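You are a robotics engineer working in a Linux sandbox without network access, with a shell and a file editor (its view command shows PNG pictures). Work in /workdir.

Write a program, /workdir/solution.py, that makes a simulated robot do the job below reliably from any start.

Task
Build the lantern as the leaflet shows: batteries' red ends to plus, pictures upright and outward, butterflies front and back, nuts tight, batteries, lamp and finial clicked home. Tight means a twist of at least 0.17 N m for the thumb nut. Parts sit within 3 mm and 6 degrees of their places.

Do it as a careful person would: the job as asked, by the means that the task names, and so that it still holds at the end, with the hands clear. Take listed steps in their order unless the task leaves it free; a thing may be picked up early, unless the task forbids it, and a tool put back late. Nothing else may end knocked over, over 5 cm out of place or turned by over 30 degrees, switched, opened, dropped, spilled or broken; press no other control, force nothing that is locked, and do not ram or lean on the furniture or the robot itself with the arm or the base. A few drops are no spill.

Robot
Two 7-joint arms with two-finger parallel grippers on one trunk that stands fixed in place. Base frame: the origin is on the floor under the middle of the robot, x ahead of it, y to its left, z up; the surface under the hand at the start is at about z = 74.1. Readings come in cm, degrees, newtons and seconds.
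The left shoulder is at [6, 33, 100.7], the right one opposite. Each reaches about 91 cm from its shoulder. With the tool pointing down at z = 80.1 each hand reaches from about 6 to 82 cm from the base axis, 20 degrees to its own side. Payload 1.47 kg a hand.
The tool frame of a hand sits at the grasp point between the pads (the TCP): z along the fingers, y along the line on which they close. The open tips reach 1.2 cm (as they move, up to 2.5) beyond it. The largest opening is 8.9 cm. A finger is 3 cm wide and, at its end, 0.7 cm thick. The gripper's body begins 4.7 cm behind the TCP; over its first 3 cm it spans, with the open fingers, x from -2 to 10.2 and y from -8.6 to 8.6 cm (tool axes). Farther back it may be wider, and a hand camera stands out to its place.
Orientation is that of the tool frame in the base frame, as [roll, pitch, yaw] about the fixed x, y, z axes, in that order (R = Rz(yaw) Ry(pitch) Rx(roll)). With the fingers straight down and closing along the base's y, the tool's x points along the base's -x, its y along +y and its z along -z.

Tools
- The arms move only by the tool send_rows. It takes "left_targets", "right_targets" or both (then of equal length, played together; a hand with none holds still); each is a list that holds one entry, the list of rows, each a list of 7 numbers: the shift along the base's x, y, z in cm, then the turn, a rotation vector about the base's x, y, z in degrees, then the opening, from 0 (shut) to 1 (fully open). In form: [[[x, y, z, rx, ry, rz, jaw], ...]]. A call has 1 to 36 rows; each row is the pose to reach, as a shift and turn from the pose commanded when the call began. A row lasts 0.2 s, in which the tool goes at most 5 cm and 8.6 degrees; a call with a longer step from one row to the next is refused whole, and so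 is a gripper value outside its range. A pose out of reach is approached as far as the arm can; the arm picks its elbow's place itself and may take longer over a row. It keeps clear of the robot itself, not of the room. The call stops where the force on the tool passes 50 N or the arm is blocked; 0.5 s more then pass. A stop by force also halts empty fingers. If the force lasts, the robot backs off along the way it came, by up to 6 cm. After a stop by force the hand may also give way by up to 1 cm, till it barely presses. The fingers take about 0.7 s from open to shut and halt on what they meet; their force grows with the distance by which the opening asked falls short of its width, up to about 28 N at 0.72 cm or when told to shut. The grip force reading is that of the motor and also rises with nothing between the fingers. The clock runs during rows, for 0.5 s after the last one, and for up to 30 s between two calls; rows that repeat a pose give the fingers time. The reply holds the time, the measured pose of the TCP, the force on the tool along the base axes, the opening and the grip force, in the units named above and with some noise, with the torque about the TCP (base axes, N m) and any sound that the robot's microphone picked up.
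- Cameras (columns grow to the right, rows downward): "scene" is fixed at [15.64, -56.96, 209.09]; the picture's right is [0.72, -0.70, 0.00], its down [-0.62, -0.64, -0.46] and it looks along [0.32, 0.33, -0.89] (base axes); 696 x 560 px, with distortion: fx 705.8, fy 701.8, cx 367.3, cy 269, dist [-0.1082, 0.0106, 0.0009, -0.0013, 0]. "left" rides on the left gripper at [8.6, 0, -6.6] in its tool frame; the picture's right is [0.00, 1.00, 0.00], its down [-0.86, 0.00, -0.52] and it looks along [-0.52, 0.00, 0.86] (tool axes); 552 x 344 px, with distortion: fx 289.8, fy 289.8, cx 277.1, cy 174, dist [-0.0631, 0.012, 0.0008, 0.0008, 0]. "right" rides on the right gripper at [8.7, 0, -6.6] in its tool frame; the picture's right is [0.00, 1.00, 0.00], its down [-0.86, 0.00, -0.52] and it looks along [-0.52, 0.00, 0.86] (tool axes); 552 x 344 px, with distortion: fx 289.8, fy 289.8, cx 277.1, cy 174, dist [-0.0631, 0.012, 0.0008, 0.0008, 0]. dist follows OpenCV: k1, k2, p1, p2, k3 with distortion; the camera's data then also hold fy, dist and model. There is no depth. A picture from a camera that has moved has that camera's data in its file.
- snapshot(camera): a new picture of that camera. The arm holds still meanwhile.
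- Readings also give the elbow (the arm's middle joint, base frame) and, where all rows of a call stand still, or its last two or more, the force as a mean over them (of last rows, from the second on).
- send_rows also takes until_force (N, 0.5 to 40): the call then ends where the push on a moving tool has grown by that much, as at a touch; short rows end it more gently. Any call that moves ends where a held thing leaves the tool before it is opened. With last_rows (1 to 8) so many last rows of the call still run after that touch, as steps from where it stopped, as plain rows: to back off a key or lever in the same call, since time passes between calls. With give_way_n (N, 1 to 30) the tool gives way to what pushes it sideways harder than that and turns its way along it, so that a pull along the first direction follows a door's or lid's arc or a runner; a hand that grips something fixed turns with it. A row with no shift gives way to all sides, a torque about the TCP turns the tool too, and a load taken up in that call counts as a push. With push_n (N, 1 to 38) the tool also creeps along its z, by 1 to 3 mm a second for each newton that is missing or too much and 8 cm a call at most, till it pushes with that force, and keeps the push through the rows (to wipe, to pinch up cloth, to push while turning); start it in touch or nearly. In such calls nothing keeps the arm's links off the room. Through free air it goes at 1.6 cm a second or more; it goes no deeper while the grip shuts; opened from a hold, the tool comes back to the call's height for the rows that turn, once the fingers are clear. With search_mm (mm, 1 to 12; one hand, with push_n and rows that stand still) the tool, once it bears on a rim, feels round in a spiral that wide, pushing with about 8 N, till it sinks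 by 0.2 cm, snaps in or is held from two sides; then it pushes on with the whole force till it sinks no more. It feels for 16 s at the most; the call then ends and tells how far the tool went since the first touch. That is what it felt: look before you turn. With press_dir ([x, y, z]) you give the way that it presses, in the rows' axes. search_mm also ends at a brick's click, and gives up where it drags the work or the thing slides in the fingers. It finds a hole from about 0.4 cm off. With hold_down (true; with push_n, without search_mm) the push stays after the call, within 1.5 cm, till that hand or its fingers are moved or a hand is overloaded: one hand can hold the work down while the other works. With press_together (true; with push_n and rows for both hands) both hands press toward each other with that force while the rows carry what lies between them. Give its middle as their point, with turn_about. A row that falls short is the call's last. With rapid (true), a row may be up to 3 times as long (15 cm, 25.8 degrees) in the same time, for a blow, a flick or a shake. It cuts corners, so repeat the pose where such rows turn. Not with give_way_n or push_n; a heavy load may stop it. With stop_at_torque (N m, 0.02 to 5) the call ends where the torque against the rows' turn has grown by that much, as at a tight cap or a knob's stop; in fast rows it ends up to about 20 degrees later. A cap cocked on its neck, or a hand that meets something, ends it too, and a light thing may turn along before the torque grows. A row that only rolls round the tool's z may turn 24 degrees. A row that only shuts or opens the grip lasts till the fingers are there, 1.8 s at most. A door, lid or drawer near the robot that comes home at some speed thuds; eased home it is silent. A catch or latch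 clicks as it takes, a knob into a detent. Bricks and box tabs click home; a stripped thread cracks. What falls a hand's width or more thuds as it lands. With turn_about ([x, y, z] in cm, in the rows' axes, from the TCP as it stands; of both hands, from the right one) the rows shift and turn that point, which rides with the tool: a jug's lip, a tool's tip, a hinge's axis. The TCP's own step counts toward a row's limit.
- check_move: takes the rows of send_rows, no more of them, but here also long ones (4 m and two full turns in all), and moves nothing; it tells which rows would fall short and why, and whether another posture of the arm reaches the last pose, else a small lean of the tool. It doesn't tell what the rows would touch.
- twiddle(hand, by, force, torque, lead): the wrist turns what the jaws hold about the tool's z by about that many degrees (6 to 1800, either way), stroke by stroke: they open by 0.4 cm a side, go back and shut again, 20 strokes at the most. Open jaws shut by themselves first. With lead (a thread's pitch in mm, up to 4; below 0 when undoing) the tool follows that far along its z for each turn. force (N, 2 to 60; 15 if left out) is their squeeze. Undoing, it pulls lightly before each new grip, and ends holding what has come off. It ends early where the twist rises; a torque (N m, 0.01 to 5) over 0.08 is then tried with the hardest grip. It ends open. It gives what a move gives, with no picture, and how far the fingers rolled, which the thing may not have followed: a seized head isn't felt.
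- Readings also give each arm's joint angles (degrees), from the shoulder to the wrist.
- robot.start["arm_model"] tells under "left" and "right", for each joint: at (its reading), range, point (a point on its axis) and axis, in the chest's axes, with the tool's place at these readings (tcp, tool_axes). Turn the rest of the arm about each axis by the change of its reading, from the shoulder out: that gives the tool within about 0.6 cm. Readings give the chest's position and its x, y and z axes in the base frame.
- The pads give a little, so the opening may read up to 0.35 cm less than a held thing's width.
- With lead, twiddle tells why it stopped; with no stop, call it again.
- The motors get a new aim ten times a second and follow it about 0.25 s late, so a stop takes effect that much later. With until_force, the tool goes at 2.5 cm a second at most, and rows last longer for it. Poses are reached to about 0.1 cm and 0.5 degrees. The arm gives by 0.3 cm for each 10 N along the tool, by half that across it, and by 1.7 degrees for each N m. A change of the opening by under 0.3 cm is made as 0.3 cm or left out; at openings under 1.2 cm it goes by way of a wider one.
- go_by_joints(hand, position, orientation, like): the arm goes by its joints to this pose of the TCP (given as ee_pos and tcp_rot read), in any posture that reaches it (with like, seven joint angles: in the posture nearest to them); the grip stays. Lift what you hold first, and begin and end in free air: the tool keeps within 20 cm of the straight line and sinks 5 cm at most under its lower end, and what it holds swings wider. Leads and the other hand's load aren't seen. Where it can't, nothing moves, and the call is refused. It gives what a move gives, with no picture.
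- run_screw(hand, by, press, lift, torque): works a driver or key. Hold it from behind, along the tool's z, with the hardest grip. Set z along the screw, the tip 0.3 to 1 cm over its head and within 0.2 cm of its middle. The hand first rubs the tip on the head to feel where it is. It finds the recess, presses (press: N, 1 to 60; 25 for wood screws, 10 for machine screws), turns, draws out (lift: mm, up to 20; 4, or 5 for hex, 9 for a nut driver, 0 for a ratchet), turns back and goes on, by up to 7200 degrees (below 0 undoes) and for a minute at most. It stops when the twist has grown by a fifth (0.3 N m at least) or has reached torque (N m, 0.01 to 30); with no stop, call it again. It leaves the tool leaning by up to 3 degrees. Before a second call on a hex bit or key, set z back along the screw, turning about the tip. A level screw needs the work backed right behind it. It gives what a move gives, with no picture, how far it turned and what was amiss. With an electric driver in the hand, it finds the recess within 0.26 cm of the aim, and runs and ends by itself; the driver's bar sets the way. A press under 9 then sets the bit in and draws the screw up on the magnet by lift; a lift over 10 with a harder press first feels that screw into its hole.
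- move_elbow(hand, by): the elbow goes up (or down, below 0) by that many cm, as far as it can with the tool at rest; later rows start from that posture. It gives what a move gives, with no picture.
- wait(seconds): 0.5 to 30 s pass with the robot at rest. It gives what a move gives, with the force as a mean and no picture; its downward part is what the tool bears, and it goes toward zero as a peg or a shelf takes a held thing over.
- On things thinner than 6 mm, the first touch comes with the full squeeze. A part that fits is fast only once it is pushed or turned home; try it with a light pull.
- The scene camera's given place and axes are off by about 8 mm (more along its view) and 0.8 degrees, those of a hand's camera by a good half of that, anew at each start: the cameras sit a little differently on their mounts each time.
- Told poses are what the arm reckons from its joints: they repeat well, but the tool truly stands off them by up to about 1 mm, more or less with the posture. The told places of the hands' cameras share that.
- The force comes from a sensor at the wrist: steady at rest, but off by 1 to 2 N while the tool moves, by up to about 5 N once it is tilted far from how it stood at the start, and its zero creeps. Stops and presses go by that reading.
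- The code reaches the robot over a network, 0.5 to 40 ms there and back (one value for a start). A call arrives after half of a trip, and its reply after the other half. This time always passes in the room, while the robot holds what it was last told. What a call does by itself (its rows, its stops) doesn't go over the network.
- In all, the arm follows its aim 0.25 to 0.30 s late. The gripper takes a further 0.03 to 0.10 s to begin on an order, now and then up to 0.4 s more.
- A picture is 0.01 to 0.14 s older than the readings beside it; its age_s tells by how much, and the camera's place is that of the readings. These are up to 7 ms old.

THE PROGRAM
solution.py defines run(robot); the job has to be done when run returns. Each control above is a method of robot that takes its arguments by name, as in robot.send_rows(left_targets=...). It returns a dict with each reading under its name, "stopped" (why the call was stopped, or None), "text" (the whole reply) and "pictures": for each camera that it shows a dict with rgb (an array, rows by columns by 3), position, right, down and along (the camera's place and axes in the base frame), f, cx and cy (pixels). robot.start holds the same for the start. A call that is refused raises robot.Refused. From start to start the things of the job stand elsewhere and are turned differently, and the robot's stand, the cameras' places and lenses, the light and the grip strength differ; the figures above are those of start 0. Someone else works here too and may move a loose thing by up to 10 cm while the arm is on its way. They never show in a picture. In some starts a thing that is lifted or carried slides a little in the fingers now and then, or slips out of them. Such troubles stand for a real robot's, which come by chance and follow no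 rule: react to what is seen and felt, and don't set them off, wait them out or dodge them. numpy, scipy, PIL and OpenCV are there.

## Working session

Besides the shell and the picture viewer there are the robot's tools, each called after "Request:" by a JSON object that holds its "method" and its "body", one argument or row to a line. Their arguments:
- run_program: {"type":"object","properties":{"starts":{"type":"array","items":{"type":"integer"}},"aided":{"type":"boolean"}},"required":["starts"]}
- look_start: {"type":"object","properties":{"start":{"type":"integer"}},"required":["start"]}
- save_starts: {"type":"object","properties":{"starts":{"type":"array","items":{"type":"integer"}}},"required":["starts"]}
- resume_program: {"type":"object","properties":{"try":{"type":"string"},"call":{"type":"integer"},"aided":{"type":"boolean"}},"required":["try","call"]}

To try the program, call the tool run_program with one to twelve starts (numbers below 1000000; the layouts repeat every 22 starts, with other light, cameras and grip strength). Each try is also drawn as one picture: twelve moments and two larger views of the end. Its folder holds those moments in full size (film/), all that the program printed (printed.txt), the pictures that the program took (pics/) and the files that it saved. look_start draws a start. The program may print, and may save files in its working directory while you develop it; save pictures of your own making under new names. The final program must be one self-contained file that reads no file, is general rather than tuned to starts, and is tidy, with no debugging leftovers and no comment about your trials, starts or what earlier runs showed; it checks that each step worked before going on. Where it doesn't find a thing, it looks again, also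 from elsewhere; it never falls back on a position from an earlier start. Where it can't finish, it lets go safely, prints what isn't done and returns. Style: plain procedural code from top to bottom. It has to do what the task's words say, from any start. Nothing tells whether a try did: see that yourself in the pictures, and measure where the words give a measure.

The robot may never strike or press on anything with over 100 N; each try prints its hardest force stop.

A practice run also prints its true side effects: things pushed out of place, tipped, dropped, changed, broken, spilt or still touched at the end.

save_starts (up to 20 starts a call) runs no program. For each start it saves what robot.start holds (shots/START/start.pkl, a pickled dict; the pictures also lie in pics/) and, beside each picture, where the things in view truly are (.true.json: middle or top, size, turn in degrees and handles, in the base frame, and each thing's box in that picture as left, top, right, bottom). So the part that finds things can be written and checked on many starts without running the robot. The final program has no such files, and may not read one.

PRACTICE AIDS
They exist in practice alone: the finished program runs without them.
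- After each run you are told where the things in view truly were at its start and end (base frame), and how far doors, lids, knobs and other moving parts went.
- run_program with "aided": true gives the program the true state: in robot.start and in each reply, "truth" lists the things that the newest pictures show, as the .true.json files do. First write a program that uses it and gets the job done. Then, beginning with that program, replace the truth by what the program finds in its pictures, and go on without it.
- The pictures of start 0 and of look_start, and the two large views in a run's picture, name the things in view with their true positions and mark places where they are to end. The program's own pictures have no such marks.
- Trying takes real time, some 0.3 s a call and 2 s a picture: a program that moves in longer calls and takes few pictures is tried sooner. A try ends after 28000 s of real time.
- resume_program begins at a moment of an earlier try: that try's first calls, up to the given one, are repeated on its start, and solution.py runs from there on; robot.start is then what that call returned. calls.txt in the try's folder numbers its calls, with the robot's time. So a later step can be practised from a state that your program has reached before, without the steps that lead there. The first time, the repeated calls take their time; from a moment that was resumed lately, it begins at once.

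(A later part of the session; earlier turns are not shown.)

Request:
{"method": "run_program", "body": {
  "starts": [0,1,2,3,4,5,6,7,8,9,10],
  "aided": true
}}

```text
start 0: the program ran to its end; ended at 65 s after 57 calls; force stops 0; side effects: none; picture: runs/009_start0/film.png
truly, at the start (base frame, cm): lantern base middle [39.8, -11.0, 80.6], turned -8.0 degrees; amber shade middle [60.8, -4.4, 76.7], turned 40.0 degrees; grooved post middle [47.6, 11.7, 78.7], turned -132.0 degrees; grooved post middle [43.9, 1.9, 78.7], turned -79.0 degrees; grooved post middle [68.8, 16.2, 78.7], turned -118.0 degrees; grooved post middle [59.8, 9.3, 78.7], turned -66.0 degrees; butterfly panel middle [70.5, -13.4, 79.1], turned -82.0 degrees; tulip panel middle [69.0, -2.9, 79.1], turned -82.0 degrees; butterfly panel middle [75.6, -2.0, 79.1], turned -82.0 degrees; tulip panel middle [77.1, -12.5, 79.1], turned -82.0 degrees; top frame middle [74.0, -27.2, 74.6], turned -81.0 degrees; lantern roof middle [58.8, -53.4, 76.7], turned -139.0 degrees; battery middle [83.4, 9.9, 74.8], turned 63.0 degrees; battery middle [58.1, -16.0, 74.8], turned 137.0 degrees; lamp unit middle [71.3, -40.6, 76.5], turned 99.0 degrees; thumb nut middle [51.4, -29.4, 74.8], turned -73.0 degrees
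truly, at the end (base frame, cm): lantern base middle [39.8, -11.0, 80.6], turned -8.0 degrees; amber shade middle [60.8, -4.4, 76.7], turned 40.0 degrees; grooved post middle [47.6, 11.7, 78.7], turned -132.0 degrees; grooved post middle [43.9, 1.9, 78.7], turned -79.0 degrees; grooved post middle [68.8, 16.2, 78.7], turned -118.0 degrees; grooved post middle [59.8, 9.3, 78.7], turned -66.0 degrees; butterfly panel middle [70.5, -13.4, 79.1], turned -82.0 degrees; tulip panel middle [69.0, -2.9, 79.1], turned -82.0 degrees; butterfly panel middle [75.6, -2.0, 79.1], turned -82.0 degrees; tulip panel middle [77.1, -12.5, 79.1], turned -82.0 degrees; top frame middle [74.0, -27.2, 74.6], turned -81.0 degrees; lantern roof middle [58.8, -53.4, 76.7], turned -139.0 degrees; battery middle [83.4, 9.9, 74.8], turned 63.0 degrees; battery middle [58.1, -16.0, 74.8], turned 137.0 degrees; lamp unit middle [71.3, -40.6, 76.5], turned 99.0 degrees; thumb nut middle [51.4, -29.4, 74.8], turned -73.0 degrees

start 1: the program ran to its end; ended at 63 s after 53 calls; force stops 0; side effects: none; picture: runs/009_start1/film.png
truly, at the start (base frame, cm): lantern base middle [51.6, -2.2, 80.9], turned 155.0 degrees; amber shade middle [64.3, 4.5, 77.1], turned 171.0 degrees; grooved post middle [49.6, 10.3, 79.1], turned -86.0 degrees; grooved post middle [53.5, 29.6, 79.1], turned -78.0 degrees; grooved post middle [48.7, 23.6, 79.1], turned -64.0 degrees; grooved post middle [57.9, 32.7, 79.1], turned -42.0 degrees; butterfly panel middle [72.6, 14.6, 79.5], turned -62.0 degrees; tulip panel middle [67.7, 24.0, 79.5], turned -62.0 degrees; butterfly panel middle [73.6, 27.1, 79.5], turned -62.0 degrees; tulip panel middle [78.5, 17.7, 79.5], turned -62.0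 degrees; top frame middle [81.8, -16.3, 75.0], turned -85.0 degrees; lantern roof middle [78.2, -37.1, 77.0], turned -120.0 degrees; battery middle [42.0, 26.3, 75.2], turned 115.0 degrees; battery middle [49.5, 16.0, 75.2], turned -73.0 degrees; lamp unit middle [54.8, -23.4, 76.9], turned 0.0 degrees; thumb nut middle [67.8, -14.5, 75.2], turned -157.0 degrees
truly, at the end (base frame, cm): lantern base middle [51.6, -2.2, 80.9], turned 155.0 degrees; amber shade middle [64.3, 4.5, 77.1], turned 171.0 degrees; grooved post middle [49.6, 10.3, 79.1], turned -86.0 degrees; grooved post middle [53.5, 29.6, 79.1], turned -78.0 degrees; grooved post middle [48.7, 23.6, 79.1], turned -64.0 degrees; grooved post middle [57.9, 32.7, 79.1], turned -42.0 degrees; butterfly panel middle [72.6, 14.6, 79.5], turned -62.0 degrees; tulip panel middle [67.7, 24.0, 79.5], turned -62.0 degrees; butterfly panel middle [73.6, 27.1, 79.5], turned -62.0 degrees; tulip panel middle [78.5, 17.7, 79.5], turned -62.0 degrees; top frame middle [81.8, -16.3, 75.0], turned -85.0 degrees; lantern roof middle [78.2, -37.1, 77.0], turned -120.0 degrees; battery middle [42.0, 26.3, 75.2], turned 115.0 degrees; battery middle [49.5, 16.0, 75.2], turned -73.0 degrees; lamp unit middle [54.8, -23.4, 76.9], turned 0.0 degrees; thumb nut middle [67.8, -14.5, 75.2], turned -157.0 degrees

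start 2: the program ran to its end; ended at 64 s after 53 calls; force stops 0; side effects: none; picture: runs/009_start2/film.png
truly, at the start (base frame, cm): lantern base middle [65.7, -3.4, 80.7], turned -83.0 degrees; amber shade middle [54.0, -40.0, 76.9], turned 99.0 degrees; grooved post middle [59.1, 16.2, 78.9], turned -114.0 degrees; grooved post middle [66.3, 13.1, 78.9], turned -86.0 degrees; grooved post middle [67.0, 19.4, 78.9], turned -69.0 degrees; grooved post middle [63.0, 27.2, 78.9], turned -81.0 degrees; butterfly panel middle [74.9, 2.3, 79.3], turned -82.0 degrees; tulip panel middle [73.4, 12.8, 79.3], turned -82.0 degrees; butterfly panel middle [79.9, 13.7, 79.3], turned -82.0 degrees; tulip panel middle [81.4, 3.2, 79.3], turned -82.0 degrees; top frame middle [76.5, -19.4, 74.8], turned -78.0 degrees; lantern roof middle [79.1, -40.3, 76.9], turned -168.0 degrees; battery middle [70.8, 30.1, 75.0], turned 98.0 degrees; battery middle [49.9, -10.0, 75.0], turned -76.0 degrees; lamp unit middle [51.3, -21.9, 76.7], turned -154.0 degrees; thumb nut middle [63.5, -18.8, 75.0], turned -162.0 degrees
truly, at the end (base frame, cm): lantern base middle [65.7, -3.4, 80.7], turned -83.0 degrees; amber shade middle [54.0, -40.0, 76.9], turned 99.0 degrees; grooved post middle [59.1, 16.2, 78.9], turned -114.0 degrees; grooved post middle [66.3, 13.1, 78.9], turned -86.0 degrees; grooved post middle [67.0, 19.4, 78.9], turned -69.0 degrees; grooved post middle [63.0, 27.2, 78.9], turned -81.0 degrees; butterfly panel middle [74.9, 2.3, 79.3], turned -82.0 degrees; tulip panel middle [73.4, 12.8, 79.3], turned -82.0 degrees; butterfly panel middle [79.9, 13.7, 79.3], turned -82.0 degrees; tulip panel middle [81.4, 3.2, 79.3], turned -82.0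 degrees; top frame middle [76.5, -19.4, 74.8], turned -78.0 degrees; lantern roof middle [79.1, -40.3, 76.9], turned -168.0 degrees; battery middle [70.8, 30.1, 75.0], turned 98.0 degrees; battery middle [49.9, -10.0, 75.0], turned -76.0 degrees; lamp unit middle [51.3, -21.9, 76.7], turned -154.0 degrees; thumb nut middle [63.5, -18.8, 75.0], turned -162.0 degrees
no ik

start 3: the program ran to its end; ended at 62 s after 53 calls; force stops 0; side effects: none; picture: runs/009_start3/film.png
truly, at the start (base frame, cm): lantern base middle [62.1, 7.8, 80.7], turned -80.0 degrees; amber shade middle [73.8, -19.1, 76.9], turned 145.0 degrees; grooved post middle [54.9, 26.2, 78.9], turned -85.0 degrees; grooved post middle [46.4, 25.5, 78.9], turned -71.0 degrees; grooved post middle [58.9, 28.9, 78.9], turned -59.0 degrees; grooved post middle [52.6, 31.2, 78.9], turned -105.0 degrees; butterfly panel middle [72.1, 12.4, 79.2], turned -80.0 degrees; tulip panel middle [70.3, 22.9, 79.2], turned -80.0 degrees; butterfly panel middle [76.9, 24.0, 79.2], turned -80.0 degrees; tulip panel middle [78.6, 13.5, 79.2], turned -80.0 degrees; top frame middle [75.6, -5.9, 74.8], turned -78.0 degrees; lantern roof middle [51.0, -34.3, 76.8], turned -162.0 degrees; battery middle [40.3, 12.9, 75.0], turned 51.0 degrees; battery middle [57.0, 42.2, 75.0], turned 79.0 degrees; lamp unit middle [58.9, -8.1, 76.7], turned 98.0 degrees; thumb nut middle [60.5, -15.3, 75.0], turned -118.0 degrees
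truly, at the end (base frame, cm): lantern base middle [62.1, 7.8, 80.7], turned -80.0 degrees; amber shade middle [73.8, -19.1, 76.9], turned 145.0 degrees; grooved post middle [54.9, 26.2, 78.9], turned -85.0 degrees; grooved post middle [46.4, 25.5, 78.9], turned -71.0 degrees; grooved post middle [58.9, 28.9, 78.9], turned -59.0 degrees; grooved post middle [52.6, 31.2, 78.9], turned -105.0 degrees; butterfly panel middle [72.1, 12.4, 79.2], turned -80.0 degrees; tulip panel middle [70.3, 22.9, 79.2], turned -80.0 degrees; butterfly panel middle [76.9, 24.0, 79.2], turned -80.0 degrees; tulip panel middle [78.6, 13.5, 79.2], turned -80.0 degrees; top frame middle [75.6, -5.9, 74.8], turned -78.0 degrees; lantern roof middle [51.0, -34.3, 76.8], turned -162.0 degrees; battery middle [40.3, 12.9, 75.0], turned 51.0 degrees; battery middle [57.0, 42.2, 75.0], turned 79.0 degrees; lamp unit middle [58.9, -8.1, 76.7], turned 98.0 degrees; thumb nut middle [60.5, -15.3, 75.0], turned -118.0 degrees
no ik

start 4: the program ran to its end; ended at 61 s after 53 calls; force stops 0; side effects: none; picture: runs/009_start4/film.png
truly, at the start (base frame, cm): lantern base middle [59.0, 3.9, 81.2], turned 176.0 degrees; amber shade middle [46.9, -5.9, 77.4], turned 16.0 degrees; grooved post middle [46.1, 15.1, 79.4], turned -114.0 degrees; grooved post middle [64.9, 14.9, 79.4], turned -115.0 degrees; grooved post middle [72.6, 28.3, 79.4], turned -125.0 degrees; grooved post middle [57.2, 33.7, 79.4], turned -80.0 degrees; butterfly panel middle [71.1, 9.3, 79.8], turned -95.0 degrees; tulip panel middle [72.0, 19.9, 79.8], turned -95.0 degrees; butterfly panel middle [78.6, 19.4, 79.8], turned -95.0 degrees; tulip panel middle [77.7, 8.8, 79.8], turned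 -95.0 degrees; top frame middle [70.9, -14.4, 75.3], turned -91.0 degrees; lantern roof middle [43.7, -27.1, 77.4], turned 60.0 degrees; battery middle [43.4, 8.2, 75.5], turned -105.0 degrees; battery middle [71.3, -2.9, 75.5], turned 157.0 degrees; lamp unit middle [57.0, -11.6, 77.2], turned -35.0 degrees; thumb nut middle [64.2, -23.3, 75.5], turned 87.0 degrees
truly, at the end (base frame, cm): lantern base middle [59.0, 3.9, 81.2], turned 176.0 degrees; amber shade middle [46.9, -5.9, 77.4], turned 16.0 degrees; grooved post middle [46.1, 15.1, 79.4], turned -114.0 degrees; grooved post middle [64.9, 14.9, 79.4], turned -115.0 degrees; grooved post middle [72.6, 28.3, 79.4], turned -125.0 degrees; grooved post middle [57.2, 33.7, 79.4], turned -80.0 degrees; butterfly panel middle [71.1, 9.3, 79.8], turned -95.0 degrees; tulip panel middle [72.0, 19.9, 79.8], turned -95.0 degrees; butterfly panel middle [78.6, 19.4, 79.8], turned -95.0 degrees; tulip panel middle [77.7, 8.8, 79.8], turned -95.0 degrees; top frame middle [70.9, -14.4, 75.3], turned -91.0 degrees; lantern roof middle [43.7, -27.1, 77.4], turned 60.0 degrees; battery middle [43.4, 8.2, 75.5], turned -105.0 degrees; battery middle [71.3, -2.9, 75.5], turned 157.0 degrees; lamp unit middle [57.0, -11.6, 77.2], turned -35.0 degrees; thumb nut middle [64.2, -23.3, 75.5], turned 87.0 degrees

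start 5: the program ran to its end; ended at 66 s after 58 calls; force stops 0; side effects: none; picture: runs/009_start5/film.png
truly, at the start (base frame, cm): lantern base middle [53.5, -10.9, 80.2], turned -24.0 degrees; amber shade middle [70.8, -13.4, 76.4], turned -153.0 degrees; grooved post middle [50.3, 9.2, 78.4], turned -131.0 degrees; grooved post middle [61.6, 13.2, 78.4], turned -118.0 degrees; grooved post middle [68.3, 19.9, 78.4], turned -101.0 degrees; grooved post middle [69.8, 24.2, 78.4], turned -103.0 degrees; butterfly panel middle [67.3, -2.5, 78.7], turned -90.0 degrees; tulip panel middle [67.3, 8.1, 78.7], turned -90.0 degrees; butterfly panel middle [73.9, 8.1, 78.7], turned -90.0 degrees; tulip panel middle [73.9, -2.5, 78.7], turned -90.0 degrees; top frame middle [71.5, -27.5, 74.3], turned -86.0 degrees; lantern roof middle [64.4, -49.8, 76.3], turned -171.0 degrees; battery middle [76.8, -12.1, 74.5], turned 106.0 degrees; battery middle [37.9, -12.8, 74.5], turned 66.0 degrees; lamp unit middle [46.5, -45.8, 76.2], turned -21.0 degrees; thumb nut middle [56.1, -23.0, 74.5], turned -15.0 degrees
truly, at the end (base frame, cm): lantern base middle [53.5, -10.9, 80.2], turned -24.0 degrees; amber shade middle [70.8, -13.4, 76.4], turned -153.0 degrees; grooved post middle [50.3, 9.2, 78.4], turned -131.0 degrees; grooved post middle [61.6, 13.2, 78.4], turned -118.0 degrees; grooved post middle [68.3, 19.9, 78.4], turned -101.0 degrees; grooved post middle [69.8, 24.2, 78.4], turned -103.0 degrees; butterfly panel middle [67.3, -2.5, 78.7], turned -90.0 degrees; tulip panel middle [67.3, 8.1, 78.7], turned -90.0 degrees; butterfly panel middle [73.9, 8.1, 78.7], turned -90.0 degrees; tulip panel middle [73.9, -2.5, 78.7], turned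 -90.0 degrees; top frame middle [71.5, -27.5, 74.3], turned -86.0 degrees; lantern roof middle [64.4, -49.8, 76.3], turned -171.0 degrees; battery middle [76.8, -12.1, 74.5], turned 106.0 degrees; battery middle [37.9, -12.8, 74.5], turned 66.0 degrees; lamp unit middle [46.5, -45.8, 76.2], turned -21.0 degrees; thumb nut middle [56.1, -23.0, 74.5], turned -15.0 degrees

start 6: the program ran to its end; ended at 60 s after 52 calls; force stops 0; side effects: none; picture: runs/009_start6/film.png
truly, at the start (base frame, cm): lantern base middle [63.6, -9.3, 79.7], turned -99.0 degrees; amber shade middle [48.3, -49.9, 75.9], turned 13.0 degrees; grooved post middle [50.9, 9.3, 77.9], turned -128.0 degrees; grooved post middle [59.6, 20.1, 77.9], turned -135.0 degrees; grooved post middle [72.5, 11.4, 77.9], turned -84.0 degrees; grooved post middle [67.1, 22.5, 77.9], turned -75.0 degrees; butterfly panel middle [73.9, -7.6, 78.3], turned -100.0 degrees; tulip panel middle [75.8, 2.9, 78.3], turned -100.0 degrees; butterfly panel middle [82.3, 1.7, 78.3], turned -100.0 degrees; tulip panel middle [80.4, -8.7, 78.3], turned -100.0 degrees; top frame middle [72.7, -28.9, 73.8], turned -100.0 degrees; lantern roof middle [69.1, -51.3, 75.9], turned 169.0 degrees; battery middle [47.3, -21.2, 74.0], turned 122.0 degrees; battery middle [55.0, -20.5, 74.0], turned -64.0 degrees; lamp unit middle [49.7, -7.8, 75.7], turned -163.0 degrees; thumb nut middle [55.3, -33.0, 74.0], turned -100.0 degrees
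truly, at the end (base frame, cm): lantern base middle [63.6, -9.3, 79.7], turned -99.0 degrees; amber shade middle [48.3, -49.9, 75.9], turned 13.0 degrees; grooved post middle [50.9, 9.3, 77.9], turned -128.0 degrees; grooved post middle [59.6, 20.1, 77.9], turned -135.0 degrees; grooved post middle [72.5, 11.4, 77.9], turned -84.0 degrees; grooved post middle [67.1, 22.5, 77.9], turned -75.0 degrees; butterfly panel middle [73.9, -7.6, 78.3], turned -100.0 degrees; tulip panel middle [75.8, 2.9, 78.3], turned -100.0 degrees; butterfly panel middle [82.3, 1.7, 78.3], turned -100.0 degrees; tulip panel middle [80.4, -8.7, 78.3], turned -100.0 degrees; top frame middle [72.7, -28.9, 73.8], turned -100.0 degrees; lantern roof middle [69.1, -51.3, 75.9], turned 169.0 degrees; battery middle [47.3, -21.2, 74.0], turned 122.0 degrees; battery middle [55.0, -20.5, 74.0], turned -64.0 degrees; lamp unit middle [49.7, -7.8, 75.7], turned -163.0 degrees; thumb nut middle [55.3, -33.0, 74.0], turned -100.0 degrees
no ik
no ik

start 7: the program ran to its end; ended at 64 s after 59 calls; force stops 0; side effects: none; picture: runs/009_start7/film.png
truly, at the start (base frame, cm): lantern base middle [55.2, 3.3, 79.5], turned -132.0 degrees; amber shade middle [72.5, -12.6, 75.7], turned 12.0 degrees; grooved post middle [67.5, 32.0, 77.7], turned -115.0 degrees; grooved post middle [56.0, 31.5, 77.7], turned -78.0 degrees; grooved post middle [72.9, 34.1, 77.7], turned -106.0 degrees; grooved post middle [62.1, 38.1, 77.7], turned -98.0 degrees; butterfly panel middle [70.7, 10.4, 78.1], turned -83.0 degrees; tulip panel middle [69.3, 20.9, 78.1], turned -83.0 degrees; butterfly panel middle [75.8, 21.7, 78.1], turned -83.0 degrees; tulip panel middle [77.2, 11.2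, 78.1], turned -83.0 degrees; top frame middle [81.7, -8.2, 73.6], turned -164.0 degrees; lantern roof middle [44.3, -17.5, 75.6], turned 20.0 degrees; battery middle [44.2, 21.3, 73.8], turned 71.0 degrees; battery middle [78.5, 38.1, 73.8], turned -147.0 degrees; lamp unit middle [57.4, -12.2, 75.5], turned 79.0 degrees; thumb nut middle [67.4, -14.3, 73.8], turned -63.0 degrees
truly, at the end (base frame, cm): lantern base middle [55.2, 3.3, 79.5], turned -132.0 degrees; amber shade middle [72.5, -12.6, 75.7], turned 12.0 degrees; butterfly panel middle [70.7, 10.4, 78.1], turned -83.0 degrees; tulip panel middle [69.3, 20.9, 78.1], turned -83.0 degrees; butterfly panel middle [75.8, 21.7, 78.1], turned -83.0 degrees; tulip panel middle [77.2, 11.2, 78.1], turned -83.0 degrees; top frame middle [81.7, -8.2, 73.6], turned -164.0 degrees; lantern roof middle [44.3, -17.5, 75.6], turned 20.0 degrees; battery middle [44.2, 21.3, 73.8], turned 71.0 degrees; lamp unit middle [57.4, -12.2, 75.5], turned 79.0 degrees; thumb nut middle [67.4, -14.3, 73.8], turned -63.0 degrees; thumb nut middle [54.0, -22.6, 73.8], turned -118.0 degrees; thumb nut middle [57.3, -29.9, 73.8], turned -70.0 degrees; thumb nut middle [85.6, -22.1, 73.8], turned -99.0 degrees; crystal finial middle [73.5, -24.3, 74.8], turned -81.0 degrees

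start 8: the program ran to its end; ended at 65 s after 54 calls; force stops 0; side effects: none; picture: runs/009_start8/film.png
truly, at the start (base frame, cm): lantern base middle [38.8, -25.2, 80.2], turned 172.0 degrees; amber shade middle [49.6, -37.9, 76.4], turned 110.0 degrees; grooved post middle [74.3, 17.9, 78.4], turned -104.0 degrees; grooved post middle [73.6, 10.5, 78.4], turned -89.0 degrees; grooved post middle [68.9, 22.7, 78.4], turned -72.0 degrees; grooved post middle [72.5, 27.1, 78.4], turned -100.0 degrees; butterfly panel middle [68.5, -7.5, 78.7], turned -122.0 degrees; tulip panel middle [74.2, 1.4, 78.7], turned -122.0 degrees; butterfly panel middle [79.7, -2.1, 78.7], turned -122.0 degrees; tulip panel middle [74.1, -11.0, 78.7], turned -122.0 degrees; top frame middle [72.5, -24.7, 74.3], turned 169.0 degrees; lantern roof middle [71.0, -44.6, 76.3], turned 106.0 degrees; battery middle [62.2, 26.3, 74.5], turned -52.0 degrees; battery middle [87.0, 22.4, 74.5], turned 135.0 degrees; lamp unit middle [51.1, 0.0, 76.2], turned -168.0 degrees; thumb nut middle [59.3, -14.5, 74.5], turned -85.0 degrees
truly, at the end (base frame, cm): lantern base middle [38.8, -25.2, 80.2], turned 172.0 degrees; amber shade middle [49.6, -37.9, 76.4], turned 110.0 degrees; grooved post middle [74.3, 17.9, 78.4], turned -104.0 degrees; grooved post middle [73.6, 10.5, 78.4], turned -89.0 degrees; grooved post middle [68.9, 22.7, 78.4], turned -72.0 degrees; grooved post middle [72.5, 27.1, 78.4], turned -100.0 degrees; tulip panel middle [74.2, 1.4, 78.7], turned -122.0 degrees; butterfly panel middle [79.7, -2.1, 78.7], turned -122.0 degrees; battery middle [62.2, 26.3, 74.5], turned -52.0 degrees; battery middle [87.0, 22.4, 74.5], turned 135.0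 degrees; thumb nut middle [62.8, -22.5, 74.5], turned -103.0 degrees; thumb nut middle [49.9, -23.7, 74.5], turned -108.0 degrees; thumb nut middle [52.3, -33.2, 74.5], turned -84.0 degrees
no ik

start 9: the program ran to its end; ended at 56 s after 48 calls; force stops 0; side effects: none; picture: runs/009_start9/film.png
truly, at the start (base frame, cm): lantern base middle [43.4, 29.2, 79.4], turned 26.0 degrees; amber shade middle [70.0, -10.9, 75.6], turned -48.0 degrees; grooved post middle [64.1, 13.7, 77.6], turned -83.0 degrees; grooved post middle [57.0, 27.2, 77.6], turned -88.0 degrees; grooved post middle [60.8, 21.6, 77.6], turned -107.0 degrees; grooved post middle [61.3, 31.2, 77.6], turned -86.0 degrees; butterfly panel middle [68.7, 8.1, 78.0], turned -105.0 degrees; tulip panel middle [71.4, 18.3, 78.0], turned -105.0 degrees; butterfly panel middle [77.8, 16.7, 78.0], turned -105.0 degrees; tulip panel middle [75.1, 6.4, 78.0], turned -105.0 degrees; top frame middle [42.5, 2.2, 73.5], turned -163.0 degrees; lantern roof middle [64.5, -20.7, 75.5], turned -58.0 degrees; battery middle [63.1, -5.2, 73.7], turned -122.0 degrees; battery middle [42.5, 14.2, 73.7], turned -14.0 degrees; lamp unit middle [36.9, -12.4, 75.4], turned -170.0 degrees; thumb nut middle [55.0, -14.0, 73.7], turned -92.0 degrees
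truly, at the end (base frame, cm): lantern base middle [43.4, 29.2, 79.4], turned 26.0 degrees; amber shade middle [70.0, -10.9, 75.6], turned -48.0 degrees; grooved post middle [64.1, 13.7, 77.6], turned -83.0 degrees; grooved post middle [57.0, 27.2, 77.6], turned -88.0 degrees; grooved post middle [60.8, 21.6, 77.6], turned -107.0 degrees; grooved post middle [61.3, 31.2, 77.6], turned -86.0 degrees; butterfly panel middle [68.7, 8.1, 78.0], turned -105.0 degrees; tulip panel middle [71.4, 18.3, 78.0], turned -105.0 degrees; butterfly panel middle [77.8, 16.7, 78.0], turned -105.0 degrees; tulip panel middle [75.1, 6.4, 78.0], turned -105.0 degrees; top frame middle [42.5, 2.2, 73.5], turned -163.0 degrees; lantern roof middle [64.5, -20.7, 75.5], turned -58.0 degrees; battery middle [63.1, -5.2, 73.7], turned -122.0 degrees; battery middle [42.5, 14.2, 73.7], turned -14.0 degrees; lamp unit middle [36.9, -12.4, 75.4], turned -170.0 degrees; thumb nut middle [55.0, -14.0, 73.7], turned -92.0 degrees
no ik
no ik
no ik

start 10: the program ran to its end; ended at 63 s after 53 calls; force stops 0; side effects: none; picture: runs/009_start10/film.png
truly, at the start (base frame, cm): lantern base middle [52.1, 1.0, 81.0], turned 123.0 degrees; amber shade middle [70.1, -13.9, 77.2], turned -104.0 degrees; grooved post middle [64.0, 28.9, 79.2], turned -77.0 degrees; grooved post middle [57.8, 31.7, 79.2], turned -103.0 degrees; grooved post middle [54.6, 27.3, 79.2], turned -70.0 degrees; grooved post middle [48.6, 38.1, 79.2], turned -37.0 degrees; butterfly panel middle [74.9, 15.9, 79.6], turned -66.0 degrees; tulip panel middle [70.7, 25.6, 79.6], turned -66.0 degrees; butterfly panel middle [76.7, 28.2, 79.6], turned -66.0 degrees; tulip panel middle [81.0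, 18.5, 79.6], turned -66.0 degrees; top frame middle [83.4, -3.3, 75.1], turned -75.0 degrees; lantern roof middle [74.9, -34.1, 77.1], turned 81.0 degrees; battery middle [43.4, 13.2, 75.3], turned -40.0 degrees; battery middle [75.1, 5.8, 75.3], turned 156.0 degrees; lamp unit middle [52.7, -16.6, 77.0], turned 1.0 degrees; thumb nut middle [64.9, -16.8, 75.3], turned -68.0 degrees
truly, at the end (base frame, cm): lantern base middle [52.1, 1.0, 81.0], turned 123.0 degrees; amber shade middle [70.1, -13.9, 77.2], turned -104.0 degrees; grooved post middle [64.0, 28.9, 79.2], turned -77.0 degrees; grooved post middle [57.8, 31.7, 79.2], turned -103.0 degrees; grooved post middle [54.6, 27.3, 79.2], turned -70.0 degrees; grooved post middle [48.6, 38.1, 79.2], turned -37.0 degrees; butterfly panel middle [74.9, 15.9, 79.6], turned -66.0 degrees; tulip panel middle [70.7, 25.6, 79.6], turned -66.0 degrees; butterfly panel middle [76.7, 28.2, 79.6], turned -66.0 degrees; tulip panel middle [81.0, 18.5, 79.6], turned -66.0 degrees; top frame middle [83.4, -3.3, 75.1], turned -75.0 degrees; lantern roof middle [74.9, -34.1, 77.1], turned 81.0 degrees; battery middle [43.4, 13.2, 75.3], turned -40.0 degrees; battery middle [75.1, 5.8, 75.3], turned 156.0 degrees; lamp unit middle [52.7, -16.6, 77.0], turned 1.0 degrees; thumb nut middle [64.9, -16.8, 75.3], turned -68.0 degrees
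```

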